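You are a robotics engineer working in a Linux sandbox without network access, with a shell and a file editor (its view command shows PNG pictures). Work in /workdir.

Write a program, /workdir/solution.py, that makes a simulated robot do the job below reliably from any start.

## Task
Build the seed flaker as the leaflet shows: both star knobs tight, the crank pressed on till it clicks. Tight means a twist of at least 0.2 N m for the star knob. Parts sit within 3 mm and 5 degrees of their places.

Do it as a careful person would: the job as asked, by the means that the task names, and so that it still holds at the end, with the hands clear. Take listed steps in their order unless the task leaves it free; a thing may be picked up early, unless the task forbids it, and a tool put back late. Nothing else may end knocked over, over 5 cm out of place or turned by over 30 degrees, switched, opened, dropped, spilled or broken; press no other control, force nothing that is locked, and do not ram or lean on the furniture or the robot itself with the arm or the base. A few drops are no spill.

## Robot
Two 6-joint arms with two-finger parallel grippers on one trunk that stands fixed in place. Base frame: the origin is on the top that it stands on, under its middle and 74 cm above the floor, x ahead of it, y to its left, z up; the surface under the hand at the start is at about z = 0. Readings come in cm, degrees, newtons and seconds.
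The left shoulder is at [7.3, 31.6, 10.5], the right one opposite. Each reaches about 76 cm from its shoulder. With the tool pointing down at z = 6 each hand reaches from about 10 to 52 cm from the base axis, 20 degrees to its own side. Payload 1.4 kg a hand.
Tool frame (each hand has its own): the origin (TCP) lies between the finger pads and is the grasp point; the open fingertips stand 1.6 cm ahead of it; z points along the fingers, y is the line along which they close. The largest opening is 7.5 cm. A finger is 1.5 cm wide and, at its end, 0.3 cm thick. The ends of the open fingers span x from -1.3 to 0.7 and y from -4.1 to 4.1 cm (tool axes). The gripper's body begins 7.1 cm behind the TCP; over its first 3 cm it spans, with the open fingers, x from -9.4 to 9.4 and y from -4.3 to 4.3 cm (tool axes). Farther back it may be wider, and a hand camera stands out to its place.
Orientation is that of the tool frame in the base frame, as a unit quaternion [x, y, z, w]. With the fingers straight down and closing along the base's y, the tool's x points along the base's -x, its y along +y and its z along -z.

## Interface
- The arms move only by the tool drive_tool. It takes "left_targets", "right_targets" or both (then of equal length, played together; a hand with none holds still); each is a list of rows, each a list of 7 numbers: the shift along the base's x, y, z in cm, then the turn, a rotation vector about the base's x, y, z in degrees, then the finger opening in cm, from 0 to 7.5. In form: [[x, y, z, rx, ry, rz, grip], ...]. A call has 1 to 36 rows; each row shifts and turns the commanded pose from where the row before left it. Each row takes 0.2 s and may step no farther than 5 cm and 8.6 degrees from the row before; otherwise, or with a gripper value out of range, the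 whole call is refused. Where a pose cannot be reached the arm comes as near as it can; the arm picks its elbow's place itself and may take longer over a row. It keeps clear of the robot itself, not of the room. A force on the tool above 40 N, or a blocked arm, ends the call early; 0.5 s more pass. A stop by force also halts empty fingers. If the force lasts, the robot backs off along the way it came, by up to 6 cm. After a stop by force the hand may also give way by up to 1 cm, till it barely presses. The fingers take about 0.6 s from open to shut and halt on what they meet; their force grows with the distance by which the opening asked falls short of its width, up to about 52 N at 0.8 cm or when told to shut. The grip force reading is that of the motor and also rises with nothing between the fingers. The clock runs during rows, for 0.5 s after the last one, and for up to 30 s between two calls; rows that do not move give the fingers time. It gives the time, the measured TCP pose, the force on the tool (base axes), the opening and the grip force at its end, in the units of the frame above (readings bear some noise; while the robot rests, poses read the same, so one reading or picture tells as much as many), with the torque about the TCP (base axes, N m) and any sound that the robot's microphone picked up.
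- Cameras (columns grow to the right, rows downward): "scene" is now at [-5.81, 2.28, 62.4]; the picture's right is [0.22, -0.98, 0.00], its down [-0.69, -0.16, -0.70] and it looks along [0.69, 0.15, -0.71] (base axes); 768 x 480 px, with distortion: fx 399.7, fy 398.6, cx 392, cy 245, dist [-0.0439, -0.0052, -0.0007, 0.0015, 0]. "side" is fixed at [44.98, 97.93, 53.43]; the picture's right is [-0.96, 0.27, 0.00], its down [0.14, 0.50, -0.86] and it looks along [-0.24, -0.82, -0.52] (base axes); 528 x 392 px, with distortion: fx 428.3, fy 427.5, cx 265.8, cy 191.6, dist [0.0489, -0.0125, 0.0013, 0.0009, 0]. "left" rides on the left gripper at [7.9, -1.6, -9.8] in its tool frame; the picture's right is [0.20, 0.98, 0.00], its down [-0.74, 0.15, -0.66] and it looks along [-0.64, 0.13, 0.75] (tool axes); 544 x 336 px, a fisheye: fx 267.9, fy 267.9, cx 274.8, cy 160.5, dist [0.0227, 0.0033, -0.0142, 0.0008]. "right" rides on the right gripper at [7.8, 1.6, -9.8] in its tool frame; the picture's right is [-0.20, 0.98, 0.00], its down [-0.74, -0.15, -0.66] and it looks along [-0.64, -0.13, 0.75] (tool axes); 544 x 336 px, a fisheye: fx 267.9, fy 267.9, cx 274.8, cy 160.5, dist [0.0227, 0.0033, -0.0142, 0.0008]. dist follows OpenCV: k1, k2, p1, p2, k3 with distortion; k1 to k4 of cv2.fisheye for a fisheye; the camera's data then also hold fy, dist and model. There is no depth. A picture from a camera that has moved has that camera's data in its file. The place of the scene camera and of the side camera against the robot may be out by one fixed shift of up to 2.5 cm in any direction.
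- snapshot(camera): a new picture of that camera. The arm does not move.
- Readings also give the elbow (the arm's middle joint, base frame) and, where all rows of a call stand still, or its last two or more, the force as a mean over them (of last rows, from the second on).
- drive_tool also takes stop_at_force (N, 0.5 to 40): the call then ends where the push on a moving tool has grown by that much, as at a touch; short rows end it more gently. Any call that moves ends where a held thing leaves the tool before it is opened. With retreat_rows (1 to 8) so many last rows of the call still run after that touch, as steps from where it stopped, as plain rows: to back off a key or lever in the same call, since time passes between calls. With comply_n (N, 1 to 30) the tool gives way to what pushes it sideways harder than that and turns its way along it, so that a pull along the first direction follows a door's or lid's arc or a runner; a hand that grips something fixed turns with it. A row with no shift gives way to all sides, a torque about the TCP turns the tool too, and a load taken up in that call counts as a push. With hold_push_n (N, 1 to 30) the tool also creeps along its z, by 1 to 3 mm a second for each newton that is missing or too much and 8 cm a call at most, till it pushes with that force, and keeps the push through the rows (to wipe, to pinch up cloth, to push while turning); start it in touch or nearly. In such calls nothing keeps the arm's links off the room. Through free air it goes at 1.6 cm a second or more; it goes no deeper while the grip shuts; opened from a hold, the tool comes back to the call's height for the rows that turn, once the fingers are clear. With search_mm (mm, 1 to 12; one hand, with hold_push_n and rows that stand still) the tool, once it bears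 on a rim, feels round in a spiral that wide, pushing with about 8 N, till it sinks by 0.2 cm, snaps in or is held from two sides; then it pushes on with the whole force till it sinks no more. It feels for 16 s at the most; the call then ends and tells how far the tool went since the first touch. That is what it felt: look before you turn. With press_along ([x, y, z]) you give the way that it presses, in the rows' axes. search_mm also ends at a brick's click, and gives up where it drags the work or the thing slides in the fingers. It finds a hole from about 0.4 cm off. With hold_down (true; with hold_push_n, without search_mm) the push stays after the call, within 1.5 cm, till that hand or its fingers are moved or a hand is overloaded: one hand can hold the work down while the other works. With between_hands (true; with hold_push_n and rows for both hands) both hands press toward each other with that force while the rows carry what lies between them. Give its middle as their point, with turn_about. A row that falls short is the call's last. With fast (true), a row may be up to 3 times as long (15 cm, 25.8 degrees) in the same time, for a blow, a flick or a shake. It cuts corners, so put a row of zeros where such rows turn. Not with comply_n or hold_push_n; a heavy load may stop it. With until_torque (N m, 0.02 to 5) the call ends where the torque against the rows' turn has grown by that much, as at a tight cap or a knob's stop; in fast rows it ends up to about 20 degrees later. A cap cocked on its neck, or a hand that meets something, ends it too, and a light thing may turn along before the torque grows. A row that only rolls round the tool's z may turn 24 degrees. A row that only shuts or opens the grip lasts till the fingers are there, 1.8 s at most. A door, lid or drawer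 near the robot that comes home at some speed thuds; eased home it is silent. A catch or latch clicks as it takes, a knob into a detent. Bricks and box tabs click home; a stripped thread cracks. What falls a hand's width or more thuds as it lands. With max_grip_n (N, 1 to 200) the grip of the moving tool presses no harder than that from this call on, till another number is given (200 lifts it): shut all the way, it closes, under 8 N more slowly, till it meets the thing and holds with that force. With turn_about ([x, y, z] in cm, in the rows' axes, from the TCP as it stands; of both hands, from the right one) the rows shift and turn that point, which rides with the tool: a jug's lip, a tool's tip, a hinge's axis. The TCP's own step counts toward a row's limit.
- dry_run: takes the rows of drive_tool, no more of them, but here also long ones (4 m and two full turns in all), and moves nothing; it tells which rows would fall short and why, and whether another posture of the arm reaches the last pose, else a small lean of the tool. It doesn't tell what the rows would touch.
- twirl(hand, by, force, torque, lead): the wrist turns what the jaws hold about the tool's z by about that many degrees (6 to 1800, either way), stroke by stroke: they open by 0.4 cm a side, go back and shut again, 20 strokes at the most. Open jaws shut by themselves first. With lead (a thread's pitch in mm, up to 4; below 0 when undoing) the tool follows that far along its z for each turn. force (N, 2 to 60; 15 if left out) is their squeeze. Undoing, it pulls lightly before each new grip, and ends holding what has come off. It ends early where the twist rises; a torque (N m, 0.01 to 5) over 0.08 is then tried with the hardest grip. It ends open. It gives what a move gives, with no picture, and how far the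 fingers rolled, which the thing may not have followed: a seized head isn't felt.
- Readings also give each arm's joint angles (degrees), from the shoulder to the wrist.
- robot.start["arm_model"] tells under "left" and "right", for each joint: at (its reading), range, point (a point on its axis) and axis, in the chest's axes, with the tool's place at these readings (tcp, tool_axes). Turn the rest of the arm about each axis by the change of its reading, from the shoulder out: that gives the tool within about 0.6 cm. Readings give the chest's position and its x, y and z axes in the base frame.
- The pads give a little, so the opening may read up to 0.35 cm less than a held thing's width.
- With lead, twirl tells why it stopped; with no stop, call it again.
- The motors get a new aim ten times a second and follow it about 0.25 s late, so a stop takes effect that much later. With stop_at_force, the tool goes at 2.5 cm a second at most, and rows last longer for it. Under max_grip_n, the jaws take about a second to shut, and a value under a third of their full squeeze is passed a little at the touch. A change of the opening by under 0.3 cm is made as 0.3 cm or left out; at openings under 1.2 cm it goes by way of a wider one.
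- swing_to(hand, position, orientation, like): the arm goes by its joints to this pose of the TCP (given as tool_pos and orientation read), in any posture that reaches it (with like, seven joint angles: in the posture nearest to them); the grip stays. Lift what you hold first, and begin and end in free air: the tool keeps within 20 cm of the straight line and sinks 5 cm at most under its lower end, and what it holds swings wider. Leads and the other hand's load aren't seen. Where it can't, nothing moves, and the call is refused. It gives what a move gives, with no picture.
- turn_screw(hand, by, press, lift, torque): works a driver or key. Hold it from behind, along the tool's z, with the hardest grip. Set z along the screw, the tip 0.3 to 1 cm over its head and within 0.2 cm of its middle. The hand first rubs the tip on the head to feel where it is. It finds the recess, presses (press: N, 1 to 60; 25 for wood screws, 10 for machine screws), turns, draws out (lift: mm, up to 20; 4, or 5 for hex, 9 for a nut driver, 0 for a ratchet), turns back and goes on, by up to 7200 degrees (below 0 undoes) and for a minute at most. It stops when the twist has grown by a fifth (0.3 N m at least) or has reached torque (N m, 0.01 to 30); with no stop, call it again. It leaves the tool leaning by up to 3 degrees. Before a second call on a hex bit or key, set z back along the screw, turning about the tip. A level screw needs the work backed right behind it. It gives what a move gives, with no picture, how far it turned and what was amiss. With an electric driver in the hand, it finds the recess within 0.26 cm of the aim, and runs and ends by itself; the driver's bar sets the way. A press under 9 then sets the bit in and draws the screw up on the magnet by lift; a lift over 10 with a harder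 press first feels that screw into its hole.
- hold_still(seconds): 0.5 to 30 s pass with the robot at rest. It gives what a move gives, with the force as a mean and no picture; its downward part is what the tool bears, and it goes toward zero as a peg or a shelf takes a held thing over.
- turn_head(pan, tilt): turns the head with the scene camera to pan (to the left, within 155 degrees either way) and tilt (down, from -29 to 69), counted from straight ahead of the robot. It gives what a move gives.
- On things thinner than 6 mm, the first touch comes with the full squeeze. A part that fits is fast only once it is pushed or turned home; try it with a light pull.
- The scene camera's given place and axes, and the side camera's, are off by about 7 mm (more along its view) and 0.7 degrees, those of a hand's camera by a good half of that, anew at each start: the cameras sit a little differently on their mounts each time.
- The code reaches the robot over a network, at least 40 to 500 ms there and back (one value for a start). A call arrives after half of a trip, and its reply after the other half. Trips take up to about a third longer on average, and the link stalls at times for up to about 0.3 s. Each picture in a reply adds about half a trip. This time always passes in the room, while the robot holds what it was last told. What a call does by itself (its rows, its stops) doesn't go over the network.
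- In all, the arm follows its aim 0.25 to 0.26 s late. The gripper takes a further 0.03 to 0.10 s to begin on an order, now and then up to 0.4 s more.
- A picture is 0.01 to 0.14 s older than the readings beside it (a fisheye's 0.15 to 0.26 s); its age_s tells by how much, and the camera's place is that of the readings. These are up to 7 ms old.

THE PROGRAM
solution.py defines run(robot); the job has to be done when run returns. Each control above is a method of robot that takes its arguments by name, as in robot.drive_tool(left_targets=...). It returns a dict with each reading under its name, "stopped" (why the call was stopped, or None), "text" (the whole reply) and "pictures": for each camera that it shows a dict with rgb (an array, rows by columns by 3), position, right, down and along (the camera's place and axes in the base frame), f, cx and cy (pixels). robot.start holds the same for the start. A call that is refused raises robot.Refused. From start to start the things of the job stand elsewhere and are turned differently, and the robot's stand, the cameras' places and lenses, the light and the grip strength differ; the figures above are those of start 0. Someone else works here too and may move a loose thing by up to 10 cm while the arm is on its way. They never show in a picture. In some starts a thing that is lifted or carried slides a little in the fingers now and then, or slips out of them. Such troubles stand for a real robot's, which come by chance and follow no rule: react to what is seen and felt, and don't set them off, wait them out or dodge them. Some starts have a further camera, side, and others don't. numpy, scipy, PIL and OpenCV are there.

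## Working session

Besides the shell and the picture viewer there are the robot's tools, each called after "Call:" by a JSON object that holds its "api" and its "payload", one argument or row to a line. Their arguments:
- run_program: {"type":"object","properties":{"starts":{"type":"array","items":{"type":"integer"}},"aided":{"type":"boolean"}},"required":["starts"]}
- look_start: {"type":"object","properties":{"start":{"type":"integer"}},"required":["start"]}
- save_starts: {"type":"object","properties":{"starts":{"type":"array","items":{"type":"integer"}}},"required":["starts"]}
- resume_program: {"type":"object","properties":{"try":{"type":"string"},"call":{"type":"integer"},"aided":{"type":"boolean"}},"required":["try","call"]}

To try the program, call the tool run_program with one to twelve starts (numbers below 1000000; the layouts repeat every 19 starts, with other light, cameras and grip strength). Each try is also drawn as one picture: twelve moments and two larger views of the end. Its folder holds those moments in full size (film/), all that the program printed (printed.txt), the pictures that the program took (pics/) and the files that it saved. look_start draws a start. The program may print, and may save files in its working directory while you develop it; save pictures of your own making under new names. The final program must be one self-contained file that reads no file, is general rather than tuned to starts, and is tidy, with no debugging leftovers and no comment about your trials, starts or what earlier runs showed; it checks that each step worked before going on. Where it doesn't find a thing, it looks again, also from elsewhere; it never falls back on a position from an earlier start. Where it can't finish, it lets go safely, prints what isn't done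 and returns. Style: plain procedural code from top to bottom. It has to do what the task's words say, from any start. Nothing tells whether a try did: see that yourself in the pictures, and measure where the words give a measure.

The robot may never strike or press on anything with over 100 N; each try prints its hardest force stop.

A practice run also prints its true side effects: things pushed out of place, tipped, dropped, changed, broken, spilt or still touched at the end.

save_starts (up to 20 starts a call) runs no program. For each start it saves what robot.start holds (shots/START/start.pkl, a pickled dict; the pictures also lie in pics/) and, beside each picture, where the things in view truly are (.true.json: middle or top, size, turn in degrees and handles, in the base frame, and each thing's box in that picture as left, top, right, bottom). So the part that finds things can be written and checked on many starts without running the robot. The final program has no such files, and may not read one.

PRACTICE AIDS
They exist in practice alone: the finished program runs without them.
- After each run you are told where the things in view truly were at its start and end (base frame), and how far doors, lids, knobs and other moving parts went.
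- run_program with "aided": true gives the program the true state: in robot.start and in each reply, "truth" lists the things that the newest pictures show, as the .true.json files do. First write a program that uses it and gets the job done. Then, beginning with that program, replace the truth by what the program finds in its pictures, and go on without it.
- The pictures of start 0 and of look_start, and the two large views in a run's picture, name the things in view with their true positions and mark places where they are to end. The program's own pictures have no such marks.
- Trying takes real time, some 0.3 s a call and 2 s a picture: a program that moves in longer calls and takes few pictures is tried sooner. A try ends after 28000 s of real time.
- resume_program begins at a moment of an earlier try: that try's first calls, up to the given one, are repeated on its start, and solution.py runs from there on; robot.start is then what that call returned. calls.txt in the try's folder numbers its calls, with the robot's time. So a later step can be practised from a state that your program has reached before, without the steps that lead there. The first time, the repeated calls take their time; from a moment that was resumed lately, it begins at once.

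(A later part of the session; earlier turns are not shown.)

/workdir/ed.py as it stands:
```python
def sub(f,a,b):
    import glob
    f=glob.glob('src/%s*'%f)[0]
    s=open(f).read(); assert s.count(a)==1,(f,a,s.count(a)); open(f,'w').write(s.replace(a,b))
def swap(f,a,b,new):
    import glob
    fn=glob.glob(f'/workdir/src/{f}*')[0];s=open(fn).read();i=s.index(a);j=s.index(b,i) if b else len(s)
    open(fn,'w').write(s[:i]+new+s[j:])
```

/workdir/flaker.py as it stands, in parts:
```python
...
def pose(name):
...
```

```bash
cd /workdir && cat src/70_places.py src/85_foot.py src/86_knob.py src/87_crank.py src/90_job.py
```

```text
# ----------------------------------------------------------------------------- grasps and places

def pinches(point, azimuth, width, spare, tilts, best=20, cost=0):
    """Grasps from above whose pads meet at point; spare is how much wider the fingers open for them."""
    return [SimpleNamespace(T=tool_at(point, azimuth + turn, tilt) @ at(z=-1), width=width, spare=spare,
                            cost=cost + abs(tilt - best) / 10, final=True) for turn, tilt in product((0, 180), tilts)]


def altered(grasp, **changes):
    return SimpleNamespace(**{**vars(grasp), **changes})


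def all_round(grasps, turns):
    return [altered(grasp, T=at(yaw=turn) @ grasp.T) for grasp, turn in product(grasps, turns)]


CLOCK = range(0, 360, 30)
STROKE, THREAD, TIGHT = 110, 0.1, 0.34
GRASPS = {"foot": pinches((0, 0, 2.05), 90, 6.48, 1.0, (10, 20), 10),
          "side": [grasp for y in (0, -3, 3) for grasp in pinches((0, y, 9.6), 90, 1.4, 2.2, (0, 10, 20, 30), 10, 2 * abs(y))],
          "long": pinches((0, 0, 0.2), 0, 3.18, 1.6, (10, 20, 30)),
          "short": pinches((0, 0, 0.2), 0, 3.18, 1.6, (10, 20, 30)),
          "block": pinches((0, 0, 2.35), 90, 2.06, 1.6, (0, 10, 20, 30), 10),
          "panel": [grasp for x in (0, -1.2, 1.2) for grasp in pinches((x, 0, 4.7), 0, 0.4, 2.2, (10, 20, 30, 40), 20, 5 * abs(x))],
          "top": all_round(pinches((3.3, 0, 0.7), 90, 3.8, 1.2, (10, 20, 30))
                           + pinches((0, 3.1, 0.7), 0, 3.4, 1.2, (10, 20, 30)), (0, 180)),
          "knob": all_round(pinches((0, 0, 1.0), 0, 2.55, 2.0, (10, 16), 10), CLOCK[:6]),
          "crank": pinches((1.8, 2.8, 0.3), 90, 0.49, 1.6, (0, 15, 30))
          + pinches((1.8, 2.8, -0.3), 90, 0.49, 1.6, (150, 165, 180), 160),
          "drawer": [grasp for x in (-1.6, 1.6) for grasp in pinches((x, -0.1, 2.9), 0, 1.0, 2.0, (0, 15, 30), 10)],
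          "hopper": all_round(pinches((0, 3.4, 6.3), 0, 0.3, 2.2, (10, 20, 30, 40)), CLOCK),
          "lid": all_round(pinches((0, 0, 2.4), 0, 2.02, 2.2, (10, 20, 30, 40)), CLOCK[:6])}


CLASPS = {"side": [((0, s * 3.5, 9.3), ALONG_Y, 2.59, 0.6) for s in (-1, 1)] + [((0, s * 3.6, 3), ALONG_X, 1.4, 2) for s in (-1, 1)],
          "block": [((0, 0, 0.45), ALONG_X, 1.38, 1.8), ((0, 0, 0.45), ALONG_Y, 0.98, 1.8), ((0, 0, 2.25), ALONG_X, 2.06, 1.6),
                    ((0, 0, 2.25), ALONG_Y, 1.57, 1.6), ((0, 0, 1.5), at(), 3, 1.6)],
          "panel": [((x, y, 3), at(), 6, 1.4) for x, y in product((-2.7, 2.7), (-0.4, -0.22, 0.22, 0.4))],
          "knob": [((0, 0, 0.85), at(yaw=turn) @ ALONG_X, 2.55, 2) for turn in CLOCK[:6]],
          "crank": [((1.8, 4.0, 0), at(), 1.8, 1.8)] + [(point, axis, 2.1, 1.8) for point, axis
                                                        in product(((4.0, 5.47, 0), (0.7, 0, 0)), (at(), ALONG_Y))],
          "drawer": [((0, 5, 1.7), ALONG_X, 6.4, 1.1), ((0, -1.7, 2.02), at(), 1.25, 1.8)]
          + [((s * 2.5, 5, 1.69), at(), 3.37, 1.8) for s in (-1, 1)],
          "hopper": [((0, 0, 1.7), at(yaw=turn) @ ALONG_X, 4.05, 1.8) for turn in CLOCK[:6]],
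          "lid": [((0, 0, -0.1), at(yaw=turn) @ ALONG_X, 6.05, 1.4) for turn in CLOCK[:6]]}


@cache
def rescues(kind):
    """Grasps for a part that has fallen over, from all round the lines in CLASPS: (point, z along it, width, spare)."""
    grasps = [SimpleNamespace(T=at(*point) @ axis @ turned(z=angle) @ turned(x=flip) @ at(z=-1), width=width, spare=spare, cost=0, final=False)
              for (point, axis, width, spare), angle, flip in product(CLASPS.get(kind, []), range(0, 360, 10), (90, -90))]
    return [grasp for grasp in grasps
            if all(gap(*body, SHAPES[kind], at()) > 0.18 for body in gripper_bodies(grasp.T, grasp.width + 0.7))]


def place(seats, holders, feelers, entry, slack=0.04, hover=0.25, way=UP, spare=1.0, short=0.0, bite=0.3):
    """Where a part belongs.

    seats: its equally good poses in the foot's frame. holders: the parts that take it.
    feelers: its points that have to go in first, and slack: how far aside they may be.
    It comes in against way, goes in from entry on, waits hover before that and is let go short of its seat,
    by opening the fingers by spare.
    """
    return SimpleNamespace(seats=seats, holders=holders, feelers=np.array(feelers, float), entry=entry, slack=slack,
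                           hover=hover, way=np.array(way, float), spare=spare, short=short, bite=bite)


def turns_of(seat, turns=(0, 180)):
    return [seat @ at(yaw=turn) for turn in turns]


def places_of_parts():
    sides, axle, middle = ["side 1", "side 2"], [(-SIDE_X, 0, 0), (SIDE_X, 0, 0)], [(0, 0, 0)]
    rear = [seat for lean in (0, 15) for seat in turns_of(at(0, NOTCH_Y, AXLE_HEIGHT) @ turned(x=lean))]
    front = [at(0, -NOTCH_Y, AXLE_HEIGHT) @ turned(x=lean) for lean in (25, 32)]
    places = {"short roller": place(rear, sides, axle, 3.92, 0.07, 1.4),
              "long roller": place(front, sides, axle, 3.92, 0.07, 1.4, spare=0.45, short=0.75),
              "top": place(turns_of(at(z=SIDE_TOP)), sides, axle, STUD_TIP - SIDE_TOP, 0.06, spare=0.8),
              "crank": place([at(6.5, -NOTCH_Y, AXLE_HEIGHT) @ turned(x=-turn) for turn in CLOCK],
                             ["long roller"], middle, 1.5, way=(1, 0, 0), spare=0.6),
              "drawer": place([at(0, -4.8, FOOT_TOP)], sides, corners((-3.2, 3.2), [9.58], [0]), 9.58, 0.07, 0.4,
                              (0, -1, 0), 0.8, 4.4),
              "hopper": place(turns_of(at(z=PLATE_TOP - 0.8), CLOCK), ["top"], middle, 0.8, 0.08),
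              "lid": place(turns_of(at(z=PLATE_TOP + 5.51), CLOCK), ["hopper"], middle, 0.69, 0.08)}
    for i, s in ((1, -1), (2, 1)):
        side = f"side {i}"
        places[side] = place([at(s * SIDE_X, 0, SLOT_FLOOR, 90 + 90 * s)], ["foot"],
                             corners((-0.7, 0.7), (-4.8, 4.8), [0]), FOOT_TOP - SLOT_FLOOR)
        places[f"panel {i}"] = place(turns_of(at(0, -s * GROOVE_Y, 6.5)), sides, corners((-3.7, 3.7), [0], [0]), 6.0)
        places[f"knob {i}"] = place(turns_of(at(s * SIDE_X, 0, PLATE_TOP), CLOCK), [side], middle, STUD_TIP - PLATE_TOP, bite=-0.3)
        for j, y in ((i, NOTCH_Y), (i + 2, -NOTCH_Y)):
            places[f"block {j}"] = place(turns_of(at(s * SIDE_X, y, SIDE_TOP - 3)), [side],
                                         corners((-0.7, 0.7), (-0.5, 0.5), [0]), 3.0, spare=0.8)
    return places


PLACES = places_of_parts()


def seat_pose(name, seat):
    """Where that seat truly is, by the poses of the parts that make it up."""
    holders, points = PLACES[name].holders, apply(seat, PLACES[name].feelers)
    nearest = [min(holders, key=lambda holder: norm(WORLD.seats[holder][:3, 3] - point)) for point in points]
    mates = np.array([apply(relative(holder, "foot") @ inv(WORLD.seats[holder]), point)
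                      for holder, point in zip(nearest, points)])
    arms = (points - points.mean(0)) * (1, 1, 0)
    yaw = np.cross(arms, mates - points)[:, 2].sum() / ((arms ** 2).sum() + 1e-6) / RAD
    return pose("foot") @ at(*mates.mean(0), yaw) @ frame(-points.mean(0)) @ seat


def outward(name, distance):
    """The shift that draws a part so far out of its seat."""
    return frame(pose("foot")[:3, :3] @ PLACES[name].way * distance)


def retreat(tool, distance):
    """The shift that draws open fingers off a part, as steeply upward as they allow."""
    way = UP - tool[2, 1] * tool[:3, 1]
    return frame(way / norm(way) * distance) if tool[2, 2] < -0.5 else frame(-tool[:3, 2] * distance)


def ease(hand, tools):
    """How comfortable the least comfortable of these tool poses is for the arm; below zero if it won't do."""
    worst = 9
    for tool in tools:
        q = motors_for(hand, tool)
        if joint_margin(hand, q) < 3:
            return -1
        worst = min(worst, min(joint_margin(hand, q), 15) / 5 + min(q[2], 60) / 20 - norm(tool[:2, 3] - WORLD.arms[hand].points[0, :2]) / 15 + 5)
    return worst


def has_room(hand, tool, around, width, least):
    """Whether the hand, opened that wide, is clear at that pose; its tips may touch the floor."""
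    room = clearances(hand, motors_for(hand, tool), around, width)
    return room[0] > -0.15 and room[1:].min() > least


def carries(name, start, goals, hands=HANDS, grasps=None):
    """The ways, best first, in which a hand can take a part from start, or from mid-air, to one of the goals.

    A goal is the poses that the part goes through there, the one where it is let go first.
    """
    options, spare = [], PLACES[name].spare
    for hand, grasp in product(hands, GRASPS[kind_of(name)] if grasps is None else grasps):
        taking = 1
        if start is not None:
            tool = start @ grasp.T
            taking = ease(hand, [tool, at(z=5) @ tool]) * (1 - tool[2, 2]) / 2 if tool[2, 2] < -0.55 else -1
        for i, goal in enumerate(goals if taking > 0 else ()):
            tools = [T @ grasp.T for T in goal]
            putting = ease(hand, tools + [retreat(tools[0], 3) @ tools[0]]) if tools[0][2, 2] < 0.1 else -1
            if putting > 0:
                options.append((grasp.cost - 0.5 * taking - putting, hand, grasp, i))
    arounds, clear = {hand: surroundings(hand, [name], []) for hand in hands}, {}
    for _, hand, grasp, i in sorted(options, key=lambda option: option[0]):
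        if (hand, id(grasp)) not in clear:
            clear[hand, id(grasp)] = start is None or has_room(hand, start @ grasp.T, arounds[hand], grasp.width + grasp.spare, 0.15)
        if clear[hand, id(grasp)] and all(has_room(hand, T @ grasp.T, arounds[hand], grasp.width + min(spare, grasp.spare), -0.06)
                                          for T in goals[i]):
            yield hand, grasp, i


def hands_gap(held, grasp):
    """How far two hands stay apart while one takes a part over from the other."""
    return min(gap(*a, *b) for spare in (0, 1) for a, b in product(
        gripper_bodies(held.T, held.width + (1 - spare) * min(held.spare, 1)), gripper_bodies(grasp.T, grasp.width + spare * grasp.spare)))


def meeting_pose(name, giver, held, grasp):
    """A pose in mid-air at which both hands can hold the part with these grasps, or None."""
    taker, options = other(giver), []
    for _ in range(3000):
        T = frame(WORLD.dice.uniform((18, -12, 16), (38, 10, 30)), WORLD.dice.normal(0, 120, 3))
        tools = [T @ held.T, T @ grasp.T]
        if (tools[0][1, 2] < tools[1][1, 2]) == (giver == "left") and max(tool[2, 2] for tool in tools) < 0.3:
            options.append((min(ease(hand, [tool, tool @ at(z=-4.5)]) for hand, tool in zip((giver, taker), tools)), T))
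    around = surroundings(giver, other_at=[])
    for comfort, T in sorted(options, key=lambda option: -option[0])[:25]:
        q = motors_for(giver, T @ held.T)
        if (comfort > 0 and clearance(giver, q, around, held.width, (shape_of(name), inv(held.T))) > 3
                and np.delete(clearances(taker, motors_for(taker, T @ grasp.T), surroundings(taker, [name], [q])), [-3, -2, -1]).min() > 2):
            return T
    return None


def pass_for(name, giver, held, goals, known, least=0.3):
    """A grasp with which the other hand can take the part over and bring it to a goal, and where; or None."""
    if giver not in known:
        known[giver] = list({id(grasp): grasp for _, grasp, _ in carries(name, None, goals, [other(giver)])}.values())
    key = giver, held.T.tobytes(), least
    if key not in known:
        ranked = sorted(((hands_gap(held, grasp), rank, grasp) for rank, grasp in enumerate(known[giver])),
                        key=lambda option: 0.02 * option[1] - min(option[0], 1))
        ways = ((grasp, meeting_pose(name, giver, held, grasp)) for room, _, grasp in ranked[:4] if room > least)
        known[key] = next((way for way in ways if way[1] is not None), None)
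    return known[key]


def lifts(name, start, goals, known):
    """The hands and grasps to take a part from start so that it gets to a goal, if need be by way of the other hand."""
    for hand, grasp, _ in carries(name, start, goals):
        yield hand, grasp
    options = list(carries(name, start, [[start]], grasps=rescues(kind_of(name)))) if start[2, 2] < 0.9 else []
    for least, (hand, grasp, _) in product((0.8, 0.3), options):
        if pass_for(name, hand, grasp, goals, known, least):
            yield hand, grasp


def seat_goals(name):
    spot = PLACES[name]
    goals = [[outward(name, out) @ seat_pose(name, seat) for out in (spot.short, spot.entry + 1.5)]
             for seat in spot.seats]
    return [goal + [goal[0] @ at(yaw=-STROKE)] for goal in goals] if kind_of(name) == "knob" else goals
# ---------------------------------------------------------------------------- the steps of their own

def site_pose():
    """Where the foot is to stand: near the right tray, and well within the reach of the left arm."""
    base = WORLD.arms["left"].points[0] * (1, 1, 0)
    for margin, angle in product((3, 2.5, 2, 1), range(-40, 20)):
        site = at(*(base + 28 * heading(angle)), angle - 54)
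        if not floor_under(apply(site, corners(*(np.linspace(-h - margin, h + margin, 8) for h in (7.5, 6)), [0]))).any():
            return site
    raise Trouble("there is no room between the trays")


def slides(site):
    """The ways in which the left hand can slide the foot towards the site, by way of the middle of the gap."""
    now = at(*pose("foot")[:2, 3], 0, yaw_of(pose("foot")))
    lane = corners([site[0, 3]], np.arange(-10, 60.0), [0])
    left, right = WORLD.trays
    lane = lane[(floor_under(lane) == 0) & (lane[:, 1] < left.T[1, 3]) & (lane[:, 1] > right.T[1, 3])].mean(0)
    miss, around = wrapped(yaw_of(site) - yaw_of(now)), surroundings("left", ["foot"], [])
    for short in range(0, 180, 30):
        for turn, grasp in product((miss, miss - 360 * np.sign(miss)), GRASPS["foot"]):
            turn -= np.sign(turn) * short
            stops = [at(*lane, yaw_of(now) + turn * share) for share in np.linspace(0, 1, 5)] if abs(turn) > 15 else []
            stops = [now] + stops + ([] if short else [site])
            qs = [motors_for("left", stop @ grasp.T) for stop in stops]
            if (all(joint_margin("left", q) > 8 and clearance("left", q, around, 7.5) > 0.8 for q in qs)
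                    and np.abs(np.diff(qs, axis=0)).max() < 100):
                yield grasp, stops[1:]


def slide_foot():
    """The foot is too heavy to carry: the fingers hold it by its slots, take off some weight and slide it."""
    site = site_pose()
    for _ in range(4):
        if "foot" not in WORLD.found:
            look_for("foot")
        if norm(twist_of(inv(site) @ pose("foot")) / (2.5, 2.5, 9, 9, 9, 8)) < 1:
            WORLD.seats["foot"] = at()
            return
        grasp, stops = next(slides(site), (None, None))
        if grasp is None:
            break
        pick("left", "foot", grasp)
        tools = [at(z=0.3) @ stop @ inv(relative("foot", "left")) for stop in [pose("foot")] + stops]
        for A, B in zip(tools, tools[1:]):
            way = (B - A)[:3, 3]
            must(play("left", straight("left", A, B, 1.2), way / max(norm(way), 3) * 6), "sliding the foot")
        for force in np.arange(8, 22, 2.5):
            log("slid", twist_of(inv(stops[-1]) @ pose("foot")))
            miss = (stops[-1] - pose("foot"))[:3, 3] * (1, 1, 0)
            if norm(miss) < 1.4:
                break
            must(play("left", [reach("left", tools[-1])] * 3, miss / norm(miss) * force), "sliding the foot")
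        for _ in range(2):
            must(play("left", [WORLD.arms["left"].q] * 2), "sliding the foot")
        let_go("left", "foot", None, 1.0)
        set_node("foot", None, at(*pose("foot")[:2, 3], 0, yaw_of(pose("foot"))), RESTING + SLIDING * 0.3)
        log(glance("left", ["foot"]))
    raise Trouble("the foot can't be brought into reach")
def swivel(hand, axis, hold, start, end, **options):
    """Turns the tool about the z of axis, from one angle to another; hold is the tool's pose at zero."""
    path = [motors_for(hand, axis @ at(yaw=angle) @ hold) for angle in np.linspace(start, end, int(abs(end - start) / 7) + 2)]
    if min(joint_margin(hand, q) for q in path) < -3:
        raise Trouble(f"the {hand} arm can't turn that far")
    return play(hand, path + path[-1:], **options)


def holds_fast(hand, pull):
    """Whether the held part stays behind when the tool is told to draw back by so much."""
    arm = WORLD.arms[hand]
    q, before = arm.q, pose(hand)[:3, 3]
    must(shift(hand, pull, 0.3), "trying a part")
    share = (pose(hand)[:3, 3] - before) @ pull / (pull @ pull)
    log("pull", share)
    if share < 0.45:
        must(play(hand, [q, q]), "trying a part")
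    return share < 0.45


def start_thread(hand, name, seat):
    """Sets the held knob on its stud and turns it under a light push until the thread has caught."""
    caught = False
    for _ in range(7):
        if not caught:
            enter(hand, name, seat)
            axis, hold = seat_pose(name, seat) @ at(z=0.25), inv(relative(name, hand))
        cocked = swivel(hand, axis, hold, 0, -STROKE, until_torque=0.35)
        if cocked:
            must(swivel(hand, axis, hold, yaw_of(inv(axis) @ pose(hand) @ inv(hold)), 10), "turning back")
        caught = holds_fast(hand, 0.8 * UP)
        if caught and not cocked:
            return
    raise Trouble(f"the {name} doesn't go on its stud")


def screw_on(hand, name, seat):
    """Runs the held knob down its stud, stroke by stroke, and tightens it to well over the twist asked for."""
    hold, height, idle = WORLD.arms[hand].grasp.T, 0.58, [0.05]
    if WORLD.arms[hand].holds:
        start_thread(hand, name, seat)
        hand_over(name, "foot")
        WORLD.arms[hand].holds, WORLD.arms[hand].lag, WORLD.threaded[name] = None, TRAILING, (hand, seat)
    else:
        WORLD.arms[hand].grip, height = 3.6, 0.3
        move_to(hand, at(z=3.5) @ seat_pose(name, seat) @ hold)
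        glance(hand, site_parts(name))
        must(go_straight(hand, at(z=height) @ seat_pose(name, seat) @ hold), f"reaching for the {name}")
    for stroke in range(36):
        set_grip(hand, 3.6)
        axis = seat_pose(name, seat)
        must(swivel(hand, axis @ at(z=height), hold, yaw_of(inv(axis) @ pose(hand) @ inv(hold)), 0), "turning back")
        if stroke < 2 or stroke % 5 == 0:
            set_node(name, "foot", seat @ at(z=height), (0.1, 0.1, 0.12, 1, 1, 0))
            if not glance(hand, site_parts(name))[name]:
                loosen(name, *slip_of(name))
                if not glance(other(hand), site_parts(name))[name] and not glance(hand, [name])[name]:
                    del WORLD.threaded[name]
                    WORLD.found.discard(name)
                    raise Trouble(f"the {name} has left its stud")
            axis = seat_pose(name, seat)
            height = max(0, (inv(axis) @ pose(name))[2, 3])
        if abs(set_grip(hand, 0) - 2.55) > 0.35:
            raise Trouble(f"the fingers didn't close well on the {name}")
        stopped = swivel(hand, axis @ at(z=height - 0.05), hold, 0, -STROKE, until_torque=0.25)
        height, twists = max(0, height - THREAD * STROKE / 360), [0]
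        idle += [] if stopped else [WORLD.reply[hand + "_wrist_torque"][2]]
        log("stroke", stroke, "%.2f" % height, WORLD.reply[hand + "_wrist_torque"], stopped)
        angle = yaw_of(inv(axis) @ pose(hand) @ inv(hold))
        while stopped and angle > -STROKE:
            step = 1.5 if twists[-1] > 0.12 else 4
            must(swivel(hand, axis @ at(z=height), hold, angle, angle - step), f"tightening the {name}")
            angle -= step
            twists.append(WORLD.reply[hand + "_wrist_torque"][2] - np.median(idle))
            log("twist", "%.0f %.2f" % (angle, twists[-1]))
            if min(twists[-2:]) > TIGHT:
                let_go(hand, name, "foot", PLACES[name].spare)
                return check_seat(hand, name, seat)
    raise Trouble(f"the {name} doesn't get tight")
def press(hand, name, seat, force):
    """Aims the soft arm so that the held part presses along its way in with that force."""
    arm = WORLD.arms[hand]
    T = outward(name, offsets(hand, name, seat, arm.q)[0] - 0.2 * np.sign(force)) @ seat_pose(name, seat)
    held = relative(name, hand)
    must(play(hand, [reach(hand, T @ inv(held))] * 4, outward(name, -force)[:3, 3], held[:3, 3]), f"pressing on the {name}")
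    log("push", force, "%.2f" % offsets(hand, name, seat, arm.q)[0], offsets(hand, name, seat, arm.q)[1])
    return any(sound in str(WORLD.reply.get("heard")) for sound in ("snap", "click"))


def press_on(hand, name, seat):
    """Slides the held crank on to its shaft and presses ever harder until it clicks."""
    for _ in range(3):
        enter(hand, name, seat)
        for force in (0, 1, 2, 3, 5, 8, 11, 13, 15, 17, 19, 21, 23, 25):
            clicked = press(hand, name, seat, force)
            if clicked or offsets(hand, name, seat, WORLD.arms[hand].q)[0] < -0.8 - 0.09 * force:
                break
        for force in (min(force, 8), 2, 0, -2, 0):
            press(hand, name, seat, force)
        loosen("foot", SLIDING * 0.3)
        for camera in HANDS:
            glance(camera, site_parts(name) - {name})
        if clicked and offsets(hand, name, seat, WORLD.arms[hand].q)[0] < 0.7:
            break
        must(shift(hand, outward(name, 3)[:3, 3], 0.5), f"drawing off the {name}")
    else:
        raise Trouble(f"the {name} doesn't click")
    let_go(hand, name, "foot", PLACES[name].spare)
    WORLD.robot.hold_still(seconds=3)
    picture, merits = take(hand), {}
    for turn in range(0, 360, 15):
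        set_node(name, "foot", seat @ turned(x=turn), (0.1, 0.1, 0.1, 7, 1, 1))
        merits[turn] = evidence(picture, name)[0]
    log({k: round(v, 1) for k, v in merits.items()})
    WORLD.seats[name] = seat @ turned(x=max(merits, key=merits.get))
    set_node(name, "foot", WORLD.seats[name], (0.1, 0.1, 0.1, 7, 1, 1))


def slide_in(hand, name, seat):
    """Starts the drawer in, then pushes it home by its knob with shut fingers."""
    spot = PLACES[name]
    enter(hand, name, at(z=0.2) @ seat)
    goal = outward(name, spot.short) @ seat_pose(name, at(z=0.1) @ seat) @ inv(relative(name, hand))
    must(go_straight(hand, goal, 0.5), f"putting in the {name}")
    log("home", name, offsets(hand, name, seat, WORLD.arms[hand].q))
    let_go(hand, name, "foot", spot.spare)
    log(glance(hand, site_parts(name)))
    push_home(hand, name, seat)
    check_seat(hand, name, seat)
# ----------------------------------------------------------------------------------------- the job

ORDER = ("side 1", "side 2", "short roller", "long roller", "block 1", "block 2", "block 3", "block 4",
         "panel 1", "panel 2", "top", "knob 1", "knob 2", "crank", "drawer", "hopper", "lid")


def fit(name):
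    if "foot" not in WORLD.found:
        look_for("foot")
    hand, seat = WORLD.threaded.get(name) or fetch(name)
    WORLD.arms[hand].seat = seat
    {"knob": screw_on, "crank": press_on, "drawer": slide_in}.get(kind_of(name), put)(hand, name, seat)


def recover(afresh):
    """Draws the hands clear after a mishap, and finds out whether they still hold their parts; afresh sets these down."""
    WORLD.unknown.pop("search", None)
    for hand in sorted(HANDS, key=lambda hand: bool(WORLD.arms[hand].holds)):
        arm = WORLD.arms[hand]
        name, away = arm.holds, -3.5 * pose(hand)[:3, 2] if WORLD.arms[other(hand)].holds else 3 * UP
        if name == "foot":
            let_go(hand, name, None, 1.0)
        elif name and not is_held(hand):
            hand_over(name, None)
            WORLD.found.discard(name)
            arm.holds, arm.lag = None, TRAILING
        elif name:
            out, across = offsets(hand, name, arm.seat, arm.q)
            if np.abs(across).max() < 1 and out < PLACES[name].entry + 1:
                away = outward(name, PLACES[name].entry + 1.5 - out)[:3, 3]
        if arm.holds is None and arm.grip == 0:
            set_grip(hand, arm.width + 1.2)
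        if clearance(hand, arm.q, surroundings(hand), load=load_of(hand)) < 1:
            shift(hand, away, 0.6)
    for hand in HANDS:
        if afresh and WORLD.arms[hand].holds:
            put_aside(hand)
        if WORLD.arms[hand].holds is None:
            park(hand)


def persist(step, *arguments, tries=9):
    """Does a step, and tries it again after a mishap."""
    for attempt in range(tries):
        try:
            if attempt:
                recover(attempt % 3 == 2)
            return step(*arguments)
        except (Trouble, WORLD.robot.Refused) as trouble:
            log("TROUBLE", trouble)
            if attempt == tries - 1:
                raise Trouble(trouble) from None


def clear_away():
    for hand in HANDS:
        if WORLD.arms[hand].holds:
            put_aside(hand)
    for hand in HANDS:
        park(hand)


def run(robot):
    begin(robot)
    try:
        persist(survey, tries=3)
        persist(slide_foot)
        for name in ORDER:
            persist(fit, name)
    except Trouble as trouble:
        print(f"Gave up: {trouble}. Not fitted: {', '.join(name for name in ORDER if name not in WORLD.seats)}.")
    try:
        persist(clear_away, tries=3)
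    except Trouble as trouble:
        print(f"The hands are not clear: {trouble}.")
```

```bash
cd /workdir && cat src/80_handling.py; cat full mk harness.py build.py
```

```text
# ---------------------------------------------------------------------------------------- handling

def glance(hand, names):
    picture = take(hand)
    track_fingers(picture)
    return track_all(picture, names)


def is_held(hand):
    """Whether the part is still between the fingers; if it has slid or swung there, its new pose is taken in."""
    arm, name = WORLD.arms[hand], WORLD.arms[hand].holds
    if abs(arm.width - arm.grasp.width) > max(0.6, 0.3 * arm.grasp.width) or arm.width < 0.05:
        return False
    picture, tries = take(hand), []
    before = relative(name, hand)
    for swing, shift in product(range(-90, 91, 15), (1, 2.5)):
        T = at(z=1) @ turned(y=swing) @ at(z=-1) @ before
        set_node(name, hand, T, IN_FINGERS * (shift, 1, shift, 1, 1, 1), pose(hand) @ at(z=1))
        merit, fit = evidence(picture, name)
        if fit is not None and fit.good:
            tries.append((merit - abs(swing) / 200 - 0.1 * shift, relative(picture.eye, hand) @ fit.T))
    T = max(tries, key=lambda option: option[0], default=(0, before))[1]
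    set_node(name, hand, T, IN_FINGERS, pose(hand) @ at(z=1))
    track(picture, name)
    change = twist_of(inv(arm.grasp.T @ at(z=1)) @ relative(hand, name) @ at(z=1))
    log("in hand", name, change, len(tries))
    if norm(change / (0.7, 0.7, 0.7, 12, 12, 12)) > 1:
        arm.grasp = altered(arm.grasp, T=relative(hand, name), final=arm.grasp.final and kind_of(name) != "knob")
    return bool(tries) or arm.width > 0.25


def move_to(hand, tool):
    """Settles the tool at a pose, by a planned way unless it is close by."""
    goal = reach(hand, tool)
    if sweep(hand, WORLD.arms[hand].q, goal) < 2.5:
        settle(hand, goal)
    else:
        travel(hand, goal, exact=True)


def go_straight(hand, tool, step=0.8, **options):
    """Moves the tool along a line and eases it in; tells why it stopped, or None."""
    path = [WORLD.arms[hand].q] + straight(hand, pose(hand), tool, step)
    return play(hand, path[1:-1] + [path[-1] + (path[-2] - path[-1]) * share for share in (0.5, 0.2, 0.06, 0, 0)], **options)


def pick(hand, name, grasp):
    """Closes the hand on a part that lies on the top or is held out by the other hand."""
    arm, tool, passed = WORLD.arms[hand], pose(name) @ grasp.T, WORLD.arms[other(hand)].holds == name
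    arm.grip = min(7.5, grasp.width + grasp.spare + 1.5 * (not passed))
    height = apply(pose(name), shape_of(name)["points"])[:, 2].max() - tool[2, 3] + 2.8
    before = frame(-4 * tool[:3, 2]) if passed else retreat(tool, height)
    for _ in range(4):
        move_to(hand, before @ pose(name) @ grasp.T)
        seen = [glance(camera, [name])[name] for camera in (HANDS if passed else [hand])]
        if not any(seen) and not passed:
            WORLD.found.discard(name)
            raise Trouble(f"the {name} isn't where it was")
        error = twist_of(inv(before @ pose(name) @ grasp.T) @ pose(hand))
        log("over", name, error)
        if norm(error / (0.4, 0.2, 0.4, 3, 3, 2)) < (0.6 if passed or grasp.spare < 1 else 1):
            break
    arm.grip = min(7.5, grasp.width + grasp.spare)
    must(go_straight(hand, pose(name) @ grasp.T), f"reaching for the {name}")
    error = twist_of(inv(pose(name) @ grasp.T) @ pose(hand))
    width = set_grip(hand, 0) if norm(error[:3]) < 1.1 else 0
    log("at", name, error, width)
    if not max(grasp.width - 0.6, 0.1) < width < grasp.width + 0.4:
        grasp.cost += 4
        raise Trouble(f"the fingers didn't close well on the {name}")
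    pads = pose(hand) @ at(z=1)
    hand_over(name, hand)
    loosen(name, (0.1, 0.3, 0.1, 2, 1.5, 2.5), pads)
    across = adjoint(inv(grasp.T @ at(z=1)))
    learn(name, hand, inv(grasp.T), across.T @ np.diag([0, 150, 0, 2, 0, 2.0]) @ across)
    arm.holds, arm.grasp = name, grasp


def lift(hand, name, grasp):
    pick(hand, name, grasp)
    must(shift(hand, 3.2 * UP), f"lifting the {name}")


def pass_on(giver, name, grasp, meeting):
    """Holds the part out, and lets the other hand take it over."""
    arm = WORLD.arms[giver]
    park(other(giver))
    travel(giver, reach(giver, meeting @ arm.grasp.T))
    held = arm.grasp
    if not is_held(giver) or arm.grasp is not held:
        raise Trouble(f"the {name} has slipped")
    pick(other(giver), name, grasp)
    arm.holds, arm.lag = None, TRAILING
    set_grip(giver, arm.width + min(arm.grasp.spare, 1) + 0.15)
    must(shift(giver, -4.5 * pose(giver)[:3, 2], 0.7), f"leaving the {name}")
    park(giver)
    if not is_held(other(giver)):
        raise Trouble(f"the {name} has slipped out")


def let_go(hand, name, parent, spare):
    arm = WORLD.arms[hand]
    set_grip(hand, arm.width + spare + 0.15)
    hand_over(name, parent)
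    arm.holds, arm.lag = None, TRAILING
    loosen(name, (0.08, 0.08, 0.1, 1, 1, 1))
    path = straight(hand, pose(hand), retreat(pose(hand), 3.2) @ pose(hand), 0.7)
    must(play(hand, path), f"leaving the {name}")


def set_down(hand, name, spot):
    """Stands the part on the top at that pose."""
    move_to(hand, at(z=1.5) @ spot @ inv(relative(name, hand)))
    glance(hand, [name])
    move_to(hand, at(z=0.8) @ spot @ inv(relative(name, hand)))
    must(go_straight(hand, at(z=-0.4) @ spot @ inv(relative(name, hand))), f"setting down the {name}")
    log("set down", name, twist_of(inv(spot) @ pose(name)))
    rest = laid_flat(pose(name), spot)
    let_go(hand, name, None, min(1.5, WORLD.arms[hand].grasp.spare))
    set_resting(name, rest, RESTING + SLIDING * 0.25)


def free_spots(name, rest):
    """Groups of poses in which the part could rest so on the top or in a tray, those between the arms first."""
    shape, others = shape_of(name), [(shape_of(part), pose(part)) for part in WORLD.found - {name}]
    taken = np.array([rack[:2] for rack in WORLD.racks] + [(0, 0)] + [arm.points[0, :2] for arm in WORLD.arms.values()])
    room = np.r_[[4.5] * len(WORLD.racks), 8, 10, 10]

    def is_free(spot):
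        points = apply(spot, shape["points"])
        floors = floor_under(points[:, None] + corners((-1, 1), (-1, 1), [0]))
        return (np.ptp(floors) == 0 and (norm(points[:, None, :2] - taken, axis=2) > room).all()
                and all(gap(shape, spot, *part) > 2.5 for part in others))

    for point in sorted(corners(np.arange(12, 44, 2.5), np.arange(-30, 50, 2.5), [0]), key=lambda point: norm(point[:2] - (22, 0))):
        spots = list(filter(is_free, (at(*point[:2], floor_under(point[None])[0], yaw) @ rest for yaw in range(0, 360, 45))))
        if spots:
            yield spots


def put_aside(hand):
    """Sets what the hand holds down on a free spot."""
    name, grasp = WORLD.arms[hand].holds, WORLD.arms[hand].grasp
    for rest in shape_of(name)["rests"]:
        for spots in islice(free_spots(name, rest), 40):
            for _, _, i in carries(name, None, [[spot, at(z=3) @ spot] for spot in spots], [hand], [grasp]):
                return set_down(hand, name, spots[i])
    raise Trouble(f"there is no spot for the {name}")


def take_up(name, goals, known):
    """Lifts the part or one of its like; where no hand can do so usefully, moves it to a better spot."""
    if name not in WORLD.found:
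        look_for(name)
    twins = [part for part in sorted(WORLD.found - set(WORLD.seats)) if kind_of(part) == kind_of(name)]
    for twin in sorted(twins, key=lambda part: norm(middle_of(part) - middle_of("foot")) - 99 * (pose(part)[2, 2] > 0.9)):
        exchange(name, twin)
        for hand, grasp in lifts(name, pose(name), goals, known):
            return lift(hand, name, grasp)
        exchange(name, twin)
    rest = max(shape_of(name)["rests"], key=lambda rest: rest[2, :3] @ pose(name)[2, :3])
    for grasps in (GRASPS[kind_of(name)], rescues(kind_of(name))):
        grasps = list({id(grasp): grasp for _, grasp, _ in carries(name, pose(name), [[pose(name)]], grasps=grasps)}.values())
        for spots in islice(free_spots(name, rest), 16 * bool(grasps)):
            for hand, grasp, i in carries(name, pose(name), [[spot, at(z=3) @ spot] for spot in spots], grasps=grasps):
                if (name, spots[i].tobytes()) not in known:
                    known[name, spots[i].tobytes()] = any(lifts(name, spots[i], goals, known))
                if known[name, spots[i].tobytes()]:
                    lift(hand, name, grasp)
                    return set_down(hand, name, spots[i])
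    WORLD.found.discard(name)
    raise Trouble(f"no hand can bring the {name} to its place")


def fetch(name):
    """Gets the part into a hand that can bring it to a seat; gives that hand and the seat."""
    goals, known = seat_goals(name), {}
    for _ in range(8):
        hand = next((hand for hand in HANDS if WORLD.arms[hand].holds == name), None)
        if hand is None:
            take_up(name, goals, known)
            continue
        grasp = WORLD.arms[hand].grasp
        for _, _, i in carries(name, None, goals, [hand], [grasp] * grasp.final):
            return hand, PLACES[name].seats[i]
        way = not grasp.final and pass_for(name, hand, grasp, goals, known)
        if way:
            pass_on(hand, name, *way)
        else:
            put_aside(hand)
    raise Trouble(f"no hand can bring the {name} to its place")


def watch(hand, name, seat, aside):
    """Moves the other hand to where its camera sees the held part and its place."""
    spot, observer = PLACES[name], other(hand)
    hold, shape = inv(relative(name, hand)), shape_of(name)
    stages = [motors_for(hand, outward(name, out) @ seat_pose(name, seat) @ hold) for out in (spot.short, spot.entry + 1.5)]
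    mouth = apply(outward(name, spot.entry) @ seat_pose(name, seat), spot.feelers)
    groups = []
    for part in [name] + spot.holders:
        points = apply(pose(part), outline(shape_of(part), 30 * UP)[:, :3])
        groups.append(points[np.argsort(norm(points[:, None] - mouth, axis=2).min(1))[:80:2]])
    _, bodies, balls = robot_screens(observer)
    covers = bodies + part_screens(), balls
    around = surroundings(observer, other_at=[WORLD.arms[hand].q] + [q for q in stages if q is not None])
    q = viewpoint(observer, groups, around, aside, (22, 37), None, covers, 200)
    if q is None:
        q = viewpoint(observer, groups, around, aside, (15, 46), None, covers, 500)
    if q is not None and norm(q - WORLD.arms[observer].q) > 1:
        WORLD.arms[observer].grip = 7.5
        travel(observer, q)
    aside.append(pose(observer + " eye")[:3, 3])


def site_parts(name):
    return {"foot", *PLACES[name].holders, name} | ({"side 1", "side 2", "top"} & set(WORLD.seats))


def entry_stroke(hand, name, seat):
    """The motor angles at which the held part just meets its place, and their change per cm of going in.

    Downward, the shoulder or the elbow does it alone, so that the other joints stay as they are.
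    """
    spot, hold = PLACES[name], inv(relative(name, hand))
    target = outward(name, spot.entry) @ seat_pose(name, seat)
    q = reach(hand, target @ hold)
    if not spot.way[2]:
        return q, q - reach(hand, outward(name, 1) @ target @ hold)
    _, points, axes = chain(WORLD.arms[hand], q + WORLD.arms[hand].errors[:6])
    speeds = np.cross(axes, apply(target, spot.feelers.mean(0)) - points)[:4] * RAD
    inward = speeds @ outward(name, -1)[:3, 3]
    joint = np.argmax(np.abs(inward) / norm(speeds, axis=1) + 0.1 * np.abs(inward))
    return q, np.eye(6)[joint] / inward[joint]


def offsets(hand, name, seat, q):
    """How far the feelers would be out of the seat at these motor angles, and how far aside."""
    spot, back = PLACES[name], inv(pose("foot"))
    errors = (apply(back @ true_tool(hand, q) @ relative(name, hand), spot.feelers)
              - apply(back @ seat_pose(name, seat), spot.feelers))
    out = errors @ spot.way
    return out.mean(), errors - out[:, None] * spot.way


def line_up(hand, name, seat):
    """Settles just before the place until one stroke would take the part in; gives that stroke.

    The joints that pitch and those that swing settle anew only while their share of the error is too large.
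    """
    spot, arm, moving = PLACES[name], WORLD.arms[hand], np.ones(6)
    for attempt in range(9):
        q, stroke = entry_stroke(hand, name, seat)
        settle(hand, q - stroke * spot.hover, moving=moving, back=BACK_OFF if spot.way[2] else -stroke - np.sign(stroke))
        if attempt == 0:
            for camera in HANDS:
                log(glance(camera, site_parts(name)))
            q, stroke = entry_stroke(hand, name, seat)
        out = offsets(hand, name, seat, arm.q)[0] - spot.entry
        entry = arm.q + stroke * out
        errors = [np.abs(offsets(hand, name, seat, np.where(group, entry, q))[1]).max() for group in (1, PITCH, 1 - PITCH)]
        log("line", name, "%.2f" % out, offsets(hand, name, seat, entry)[1].mean(0) * 10, np.multiply(errors, 10), moving)
        limit = spot.slack * (0.9 + 0.08 * attempt)
        if errors[0] < limit or out > spot.hover + 0.9:
            break
        bad = np.array(errors[1:]) >= min(0.75 * limit, max(errors[1:]))
        moving = np.where(PITCH, bad[0] or out < 0.08, bad[1]) | (not spot.way[2])
    return stroke * (out + 0.7) * (errors[0] < 0.25)


def come_near(hand, name, seat):
    """Settles in free air before the place; a part that goes in level comes level, and a little high."""
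    if PLACES[name].way[2]:
        return move_to(hand, outward(name, PLACES[name].entry + 1.5) @ seat_pose(name, seat) @ inv(relative(name, hand)))
    q, stroke = entry_stroke(hand, name, at(z=1.3) @ seat)
    travel(hand, q - stroke * 3.2)
    settle(hand, q - stroke, back=-stroke - np.sign(stroke))


def enter(hand, name, seat):
    """Brings the held part to its place and starts it in."""
    spot, arm = PLACES[name], WORLD.arms[hand]
    come_near(hand, name, seat)
    seen, grasp = glance(hand, site_parts(name)), arm.grasp
    if not seen[name] and not (is_held(hand) and arm.grasp is grasp):
        raise Trouble(f"the {name} has slipped")
    if seen["foot"] is False and not any(seen[part] for part in set(WORLD.seats) & set(seen)):
        WORLD.found.discard("foot")
        raise Trouble("the foot isn't where it was")
    lag = arm.lag
    aside = [] if spot.way[2] else [pose(hand + " eye")[:3, 3], (outward(name, 30) @ seat_pose(name, seat))[:3, 3]]
    first, second = 0.11 * np.eye(3)[spot.way == 0]
    for attempt, nudge in enumerate((0 * first, 0 * first, first, -first, second, -second, 2 * first, -2 * first)):
        watch(hand, name, seat, aside)
        log(glance(other(hand), site_parts(name)))
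        if attempt == 0:
            watch(hand, name, seat, aside)
        stroke = line_up(hand, name, frame(nudge) @ seat)
        start = arm.planned.copy()
        must(play(hand, [start + stroke * share for share in (0.2, 0.4, 0.6, 0.8, 1, 1)]), f"putting in the {name}")
        out, across = offsets(hand, name, seat, arm.q)
        log("entered", name, "%.2f" % (spot.entry - out), across.mean(0) * 10, np.sqrt(np.diag(doubt(name, spot.holders[0]))) * 10)
        if stroke.any() and spot.entry - out > spot.bite:
            return
        log(glance(other(hand), site_parts(name)))
        arm.lag = lag
        must(shift(hand, outward(name, 1.2)[:3, 3]), f"drawing back the {name}")
        loosen(name, (0.04, 0.04, 0.04, 0.5, 0.5, 0.5))
    raise Trouble(f"the {name} doesn't go in")


def push_home(hand, name, seat):
    """Pushes a part that was let go along its way in, with shut fingers."""
    hold = WORLD.arms[hand].grasp.T
    tips = at(z=shape_of(name)["points"][:, 2].max() - (hold @ at(z=1.55))[2, 3]) @ hold
    if name == "drawer":
        tips = at(0, -2.5, 1.3) @ turned(x=20) @ frame(turn=hold[:3, :3]) @ at(z=-1.55)
    set_grip(hand, 0)
    move_to(hand, outward(name, 2) @ pose(name) @ tips)
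    must(go_straight(hand, outward(name, -0.8) @ seat_pose(name, seat) @ tips, 0.35), f"pushing in the {name}")
    log("pushed", twist_of(inv(seat_pose(name, seat) @ tips) @ pose(hand)))
    must(shift(hand, outward(name, 3)[:3, 3] + UP), f"leaving the {name}")


def stands_out(hand, name, seat):
    """How far a part that was let go in its seat is seen to stand out of it."""
    set_node(name, "foot", inv(pose("foot")) @ seat_pose(name, seat), (0.05, 0.05, 0.05, 0.3, 0.3, 0.5))
    loosen("foot", SLIDING * 0.03)
    seen = [glance(camera, site_parts(name))[name] for camera in HANDS]
    places = [pose(camera + " eye")[:3, 3] for camera in HANDS]
    while not any(seen) and len(seen) < 4:
        picture = go_and_look(hand, [apply(pose(name), shape_of(name)["edges"][::3, :3])], places, (16, 28))
        seen.append(picture and track_all(picture, site_parts(name))[name])
        places.append(pose(hand + " eye")[:3, 3])
    log("seated", name, seen, twist_of(inv(seat_pose(name, seat)) @ pose(name)), twist_of(inv(seat) @ relative(name, "foot")))
    if False in seen and not any(seen):
        WORLD.found.discard(name)
        raise Trouble(f"the {name} has left its place")
    return (pose(name) - seat_pose(name, seat))[:3, 3] @ outward(name, 1)[:3, 3]


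def check_seat(hand, name, seat):
    """Makes sure that a part sits home."""
    for attempt in range(3):
        if attempt:
            push_home(hand, name, seat)
        if stands_out(hand, name, seat) < 0.22 + 0.04 * attempt:
            WORLD.seats[name] = seat
            return
    raise Trouble(f"the {name} doesn't sit right")


def put(hand, name, seat):
    """Puts the held part into its seat and lets go."""
    spot, arm = PLACES[name], WORLD.arms[hand]
    enter(hand, name, seat)
    for beyond in (0.4, 1.0):
        goal = outward(name, spot.short or -beyond) @ seat_pose(name, seat) @ inv(relative(name, hand))
        must(go_straight(hand, goal, 0.5), f"putting in the {name}")
        if offsets(hand, name, seat, arm.q)[0] > 1.6 * spot.short + 0.2:
            loosen(name, (0.1, 0.1, 0.2, 1, 1, 1))
            for camera in HANDS:
                glance(camera, site_parts(name))
        out, across = offsets(hand, name, seat, arm.q)
        log("home", name, "%.2f" % out, across.mean(0) * 10)
        if out < 1.6 * spot.short + 0.2:
            let_go(hand, name, "foot", spot.spare)
            return check_seat(hand, name, seat)
    raise Trouble(f"the {name} sticks on its way in")
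#!/bin/bash
# writes the logging full-run wrapper as solution.py, with a frozen copy of the code
cd /workdir; python3 build.py; mkdir -p frozen; rm -rf v/slot*; n=f$(date +%H%M%S); cp flaker.py frozen/$n.py
cat > solution.py <<F
import os;os.environ.setdefault('OMP_NUM_THREADS','1');os.environ.setdefault('OPENBLAS_NUM_THREADS','1')
import sys;sys.path[:0]=['/workdir','/workdir/frozen']
import harness,$n as F
def run(robot): harness.full(robot,F,drops=${1:-False})
F
#!/bin/bash
# usage: mk run checkpoint 'code'  -> writes solution.py, prints the call number
cd /workdir; python3 build.py
d=$(ls -d runs/$1* | awk '{print length, $0}' | sort -n | head -1 | cut -d" " -f2)
cat > solution.py <<F
import sys;sys.path.insert(0,'/workdir')
import harness,flaker as F,dbg,time,pickle,traceback
from flaker import *
def run(robot):
    r=harness.attach(robot,F,resume='/workdir/$d/ck_$2.pkl')
    log=F.log;vars(WORLD).setdefault('adrift',set())
    def go(*names):
        for n in names: persist(fit,n,tries=3);r.check(n)
    try:
        $3
    except Exception: print(traceback.format_exc().replace('  File "/workdir/flaker.py", ','')[-400:])
F
python3 -c "import pickle,flaker;print('$d',pickle.load(open('$d/ck_$2.pkl','rb'))[0])"
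"""Development wrapper: logs calls and pictures, keeps checkpoints."""
import sys,os,pickle,time,copy
sys.path.insert(0,'/workdir')
import numpy as np, cv2
np.set_printoptions(precision=2,suppress=True,linewidth=170)
LOST=2
class Spy:
    def __init__(s,robot,F,n0=0):
        s.r=robot;s.start=robot.start;s.Refused=robot.Refused;s.n=n0;s.F=F;s.log=open('log.txt','w');s.t0=time.time();s.tr=0;s.rec=[]
    def __getattr__(s,k):
        def f(**a):
            t=time.time();o=getattr(s.r,k)(**a);s.n+=1;s.tr+=time.time()-t
            if k=='drive_tool':
                W=s.F.WORLD;s.rec.append((s.n,{h:(s.F.joints_for(W.arms[h],W.arms[h].aim),s.F.joints_for(W.arms[h],s.F.read_tool(o,h)),W.arms[h].holds,o[h+'_wrist_force'],o[h+'_wrist_torque']) for h in('left','right') if h+'_targets' in a},sys._getframe(3).f_code.co_name));pickle.dump(s.rec,open('rec.pkl','wb'))
            if k=='dry_run': pass
            elif k=='snapshot':
                s.say('pic',a['camera'])
            else:
                hs=[h for h in('left','right') if h+'_targets' in a or a.get('hand')==h]
                s.say(k,{x:(len(y) if 'targets' in x else y) for x,y in a.items()},'t=%.0f'%o['time'],*[(o[h+'_tool_pos'],o[h+'_wrist_force'],o[h+'_grip_width']) for h in hs],o['stopped'] or '',
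                      {x:y for x,y in o.items() if not x.startswith(('left_','right_','chest','head')) and 'allow a turn' not in x and x not in('time','stopped','text','pictures','truth')} or '')
            return o
        return f
    def say(s,*a): print(s.n,*a,file=s.log,flush=True)
def state(F): return {k:v for k,v in vars(F.WORLD).items() if k not in('robot','reply')}
def attach(robot,F,resume=None,keep=True):
    n0=0
    if resume:
        n0,st=pickle.load(open(resume,'rb'))
    spy=Spy(robot,F,n0);os.makedirs('st',exist_ok=True)
    dev=F.developed
    def developed(camera,raw):
        p=dev(camera,raw);p.n=spy.n
        if keep: pickle.dump((camera,{**raw,'rgb':cv2.imencode('.png',raw['rgb'])[1]},state(F)),open('st/%04d.pkl'%spy.n,'wb'))
        return p
    F.developed=developed
    me=F.measure
    def measure(p,name,slip=0):
        f=me(p,name,slip)
        if f is not None and sys._getframe(1).f_code.co_name=='track':
            spy.say('   ',name,'wide' if np.ndim(slip) else '','q%.2f c%.2f s%.0f a%.0f'%(f.quality,f.colour,f.surprise,f.amount),'' if f.good else 'BAD')
        return f
    F.measure=measure
    def check(tag):
        pickle.dump((spy.n,state(F)),open('ck_%s.pkl'%tag.replace(' ','_'),'wb'));spy.say('CHECK',tag)
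    spy.check=check;F.log=spy.say
    if resume:
        vars(F.WORLD).update(st,robot=spy)
    return spy
def load(F,fn):
    camera,raw,st=pickle.load(open(fn,'rb'));raw['rgb']=cv2.imdecode(raw['rgb'],1);vars(F.WORLD).update(st)
    return F.developed(camera,raw)
SETS=[['side 1','block 2','panel 2','knob 1','hopper'],['side 2','long roller','panel 1','crank','lid'],['short roller','block 1','top','knob 2','drawer'],
      ['side 1','block 3','panel 1','crank','lid'],['long roller','block 4','top','knob 1','drawer','hopper'],['side 2','block 1','panel 2','knob 2','drawer','lid']]
def slot():
    for i in range(999):
        try: os.mkdir('/workdir/v/slot%d'%i);return i
        except FileExistsError: pass
def dropper(r,F,names):
    """Lets each of these parts fall once, early in its carry."""
    names=list(names);r.say('DROPS',names)
    def drive_tool(**a):
        real=Spy.__getattr__(r,'drive_tool')
        for h in F.HANDS:
            rows=a.get(h+'_targets');n=F.WORLD.arms[h].holds
            if rows and n in names and len(rows)>11 and rows[0][6]==0:
                names.remove(n);w=min(7.5,F.WORLD.arms[h].width+2.5)
                rows=[list(x) for x in rows[:7]]+[[0]*6+[0]]*3
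                for x in rows[3:7]: x[6]=w
                rows[7]=[0]*6+[w]
                o=real(**{h+'_targets':rows});o=real(**{h+'_targets':[[0]*7]});o['stopped']='dropped on purpose';F.WORLD.adrift.add(h);return o
        return real(**a)
    r.drive_tool=drive_tool
def full(robot,F,resume=None,drops=False):
    """Runs the job with logs, and a checkpoint after each step and each mishap."""
    import traceback
    cv2.setNumThreads(1)
    r=attach(robot,F,resume);drops and dropper(r,F,SETS[slot()%len(SETS)] if drops is True else drops);per=F.persist;rec=F.recover;c0=time.process_time()
    def persist(step,*a,**k):
        if resume and (step is F.survey or (a and a[0] in F.WORLD.seats) or (step is F.slide_foot and 'foot' in F.WORLD.seats)): return
        try: per(step,*a,**k)
        except (F.Trouble,RuntimeError) as e:
            if not(drops and a and F.kind_of(a[0]) in('block','panel','knob','crank','drawer')): raise
            r.say('TROUBLE SKIP',a[0],e);fails.clear();r.check("skip "+a[0]);rec(False)
            for h in F.HANDS:
                if F.WORLD.arms[h].holds: F.put_aside(h)
            return
        r.check(a[0] if a else step.__name__)
        r.say('TIME wall %.0f robot %.0f cpu %.0f'%(time.time()-r.t0,r.tr,time.process_time()-c0))
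    def recover(afresh):
        r.check("t%d"%r.n);rec(afresh)
    lf=F.look_for;fails=[]
    def look_for(*a):
        try: return lf(*a)
        except F.Trouble:
            fails.append(a)
            if len(fails)>=LOST: raise RuntimeError('lost')
            raise
    F.persist=persist;F.recover=recover;F.look_for=look_for
    if resume: F.begin=lambda r:None
    try: F.run(r)
    except Exception: print(traceback.format_exc()[-600:]);r.check('crash');r.say('TROUBLE crash',traceback.format_exc()[-300:].replace('\n',' '))
    print(r.n,'calls, wall %.0f cpu %.0f'%(time.time()-r.t0,time.process_time()-c0))
import glob,sys
def text(upto='99'):
    return '\n\n'.join(open(f).read().rstrip('\n')+'\n' for f in sorted(glob.glob('/workdir/src/*.py')) if f.split('/')[-1][:2]<=upto)
if __name__=='__main__':
    open('/workdir/flaker.py','w').write(text())
```

```bash
cd /workdir && python3 - <<'E'
from ed import sub
sub('40',"pose(part)) < -lean[2] or","pose(part)) < -3 * lean[2] or")
E
./full; cat solution.py; cat t15.py | head -40; df -h /workdir | tail -1; du -sh runs; free -m
```

```text
import os;os.environ.setdefault('OMP_NUM_THREADS','1');os.environ.setdefault('OPENBLAS_NUM_THREADS','1')
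import sys;sys.path[:0]=['/workdir','/workdir/frozen']
import harness,f024117 as F
def run(robot): harness.full(robot,F,drops=False)
import sys,glob,pickle,harness,flaker as F,time
from flaker import *
cv2.setNumThreads(1)
print({k:len(s['slants']) for k,s in SHAPES.items()})
for run,name,ns,mid in (('038_start15','side 1',(68,70,76),(37.7,53.3)),('038_start10','panel 2',(307,309,311),(45.5,44.9))):
    ps=[harness.load(F,f'runs/{run}/st/{n:04d}.pkl') for n in ns]
    # state after the last: load next picture's state
    nxt=sorted(f for f in glob.glob(f'runs/{run}/st/*.pkl') if int(f[-8:-4])>ns[-1])[0]
    st=pickle.load(open(nxt,'rb'))[2];vars(WORLD).update(st)
    for i,p in enumerate(ps): p.eye=f'picture {[0,1,4][i] if "15" in run else i}'
    s=shape_of(name);lying=s['laid_out']+s['rests'][1:]
    for way in ((lying,RESTING),(lying,LEANING),(s['slants'],LEANING)):
        t=time.time();m=search(ps,name,grid(mid,(13,13)),*way);print(run,len(way[0]),m,'%.0fs'%(time.time()-t),m and (middle_of(name),np.arccos(pose(name)[2,2])/RAD))
/dev/vda        252G  9.0G   73G  12% /
7.5G	runs
               total        used        free      shared  buff/cache   available
Mem:            3984         367        3432          13         427        3617
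Swap:              0           0           0
```

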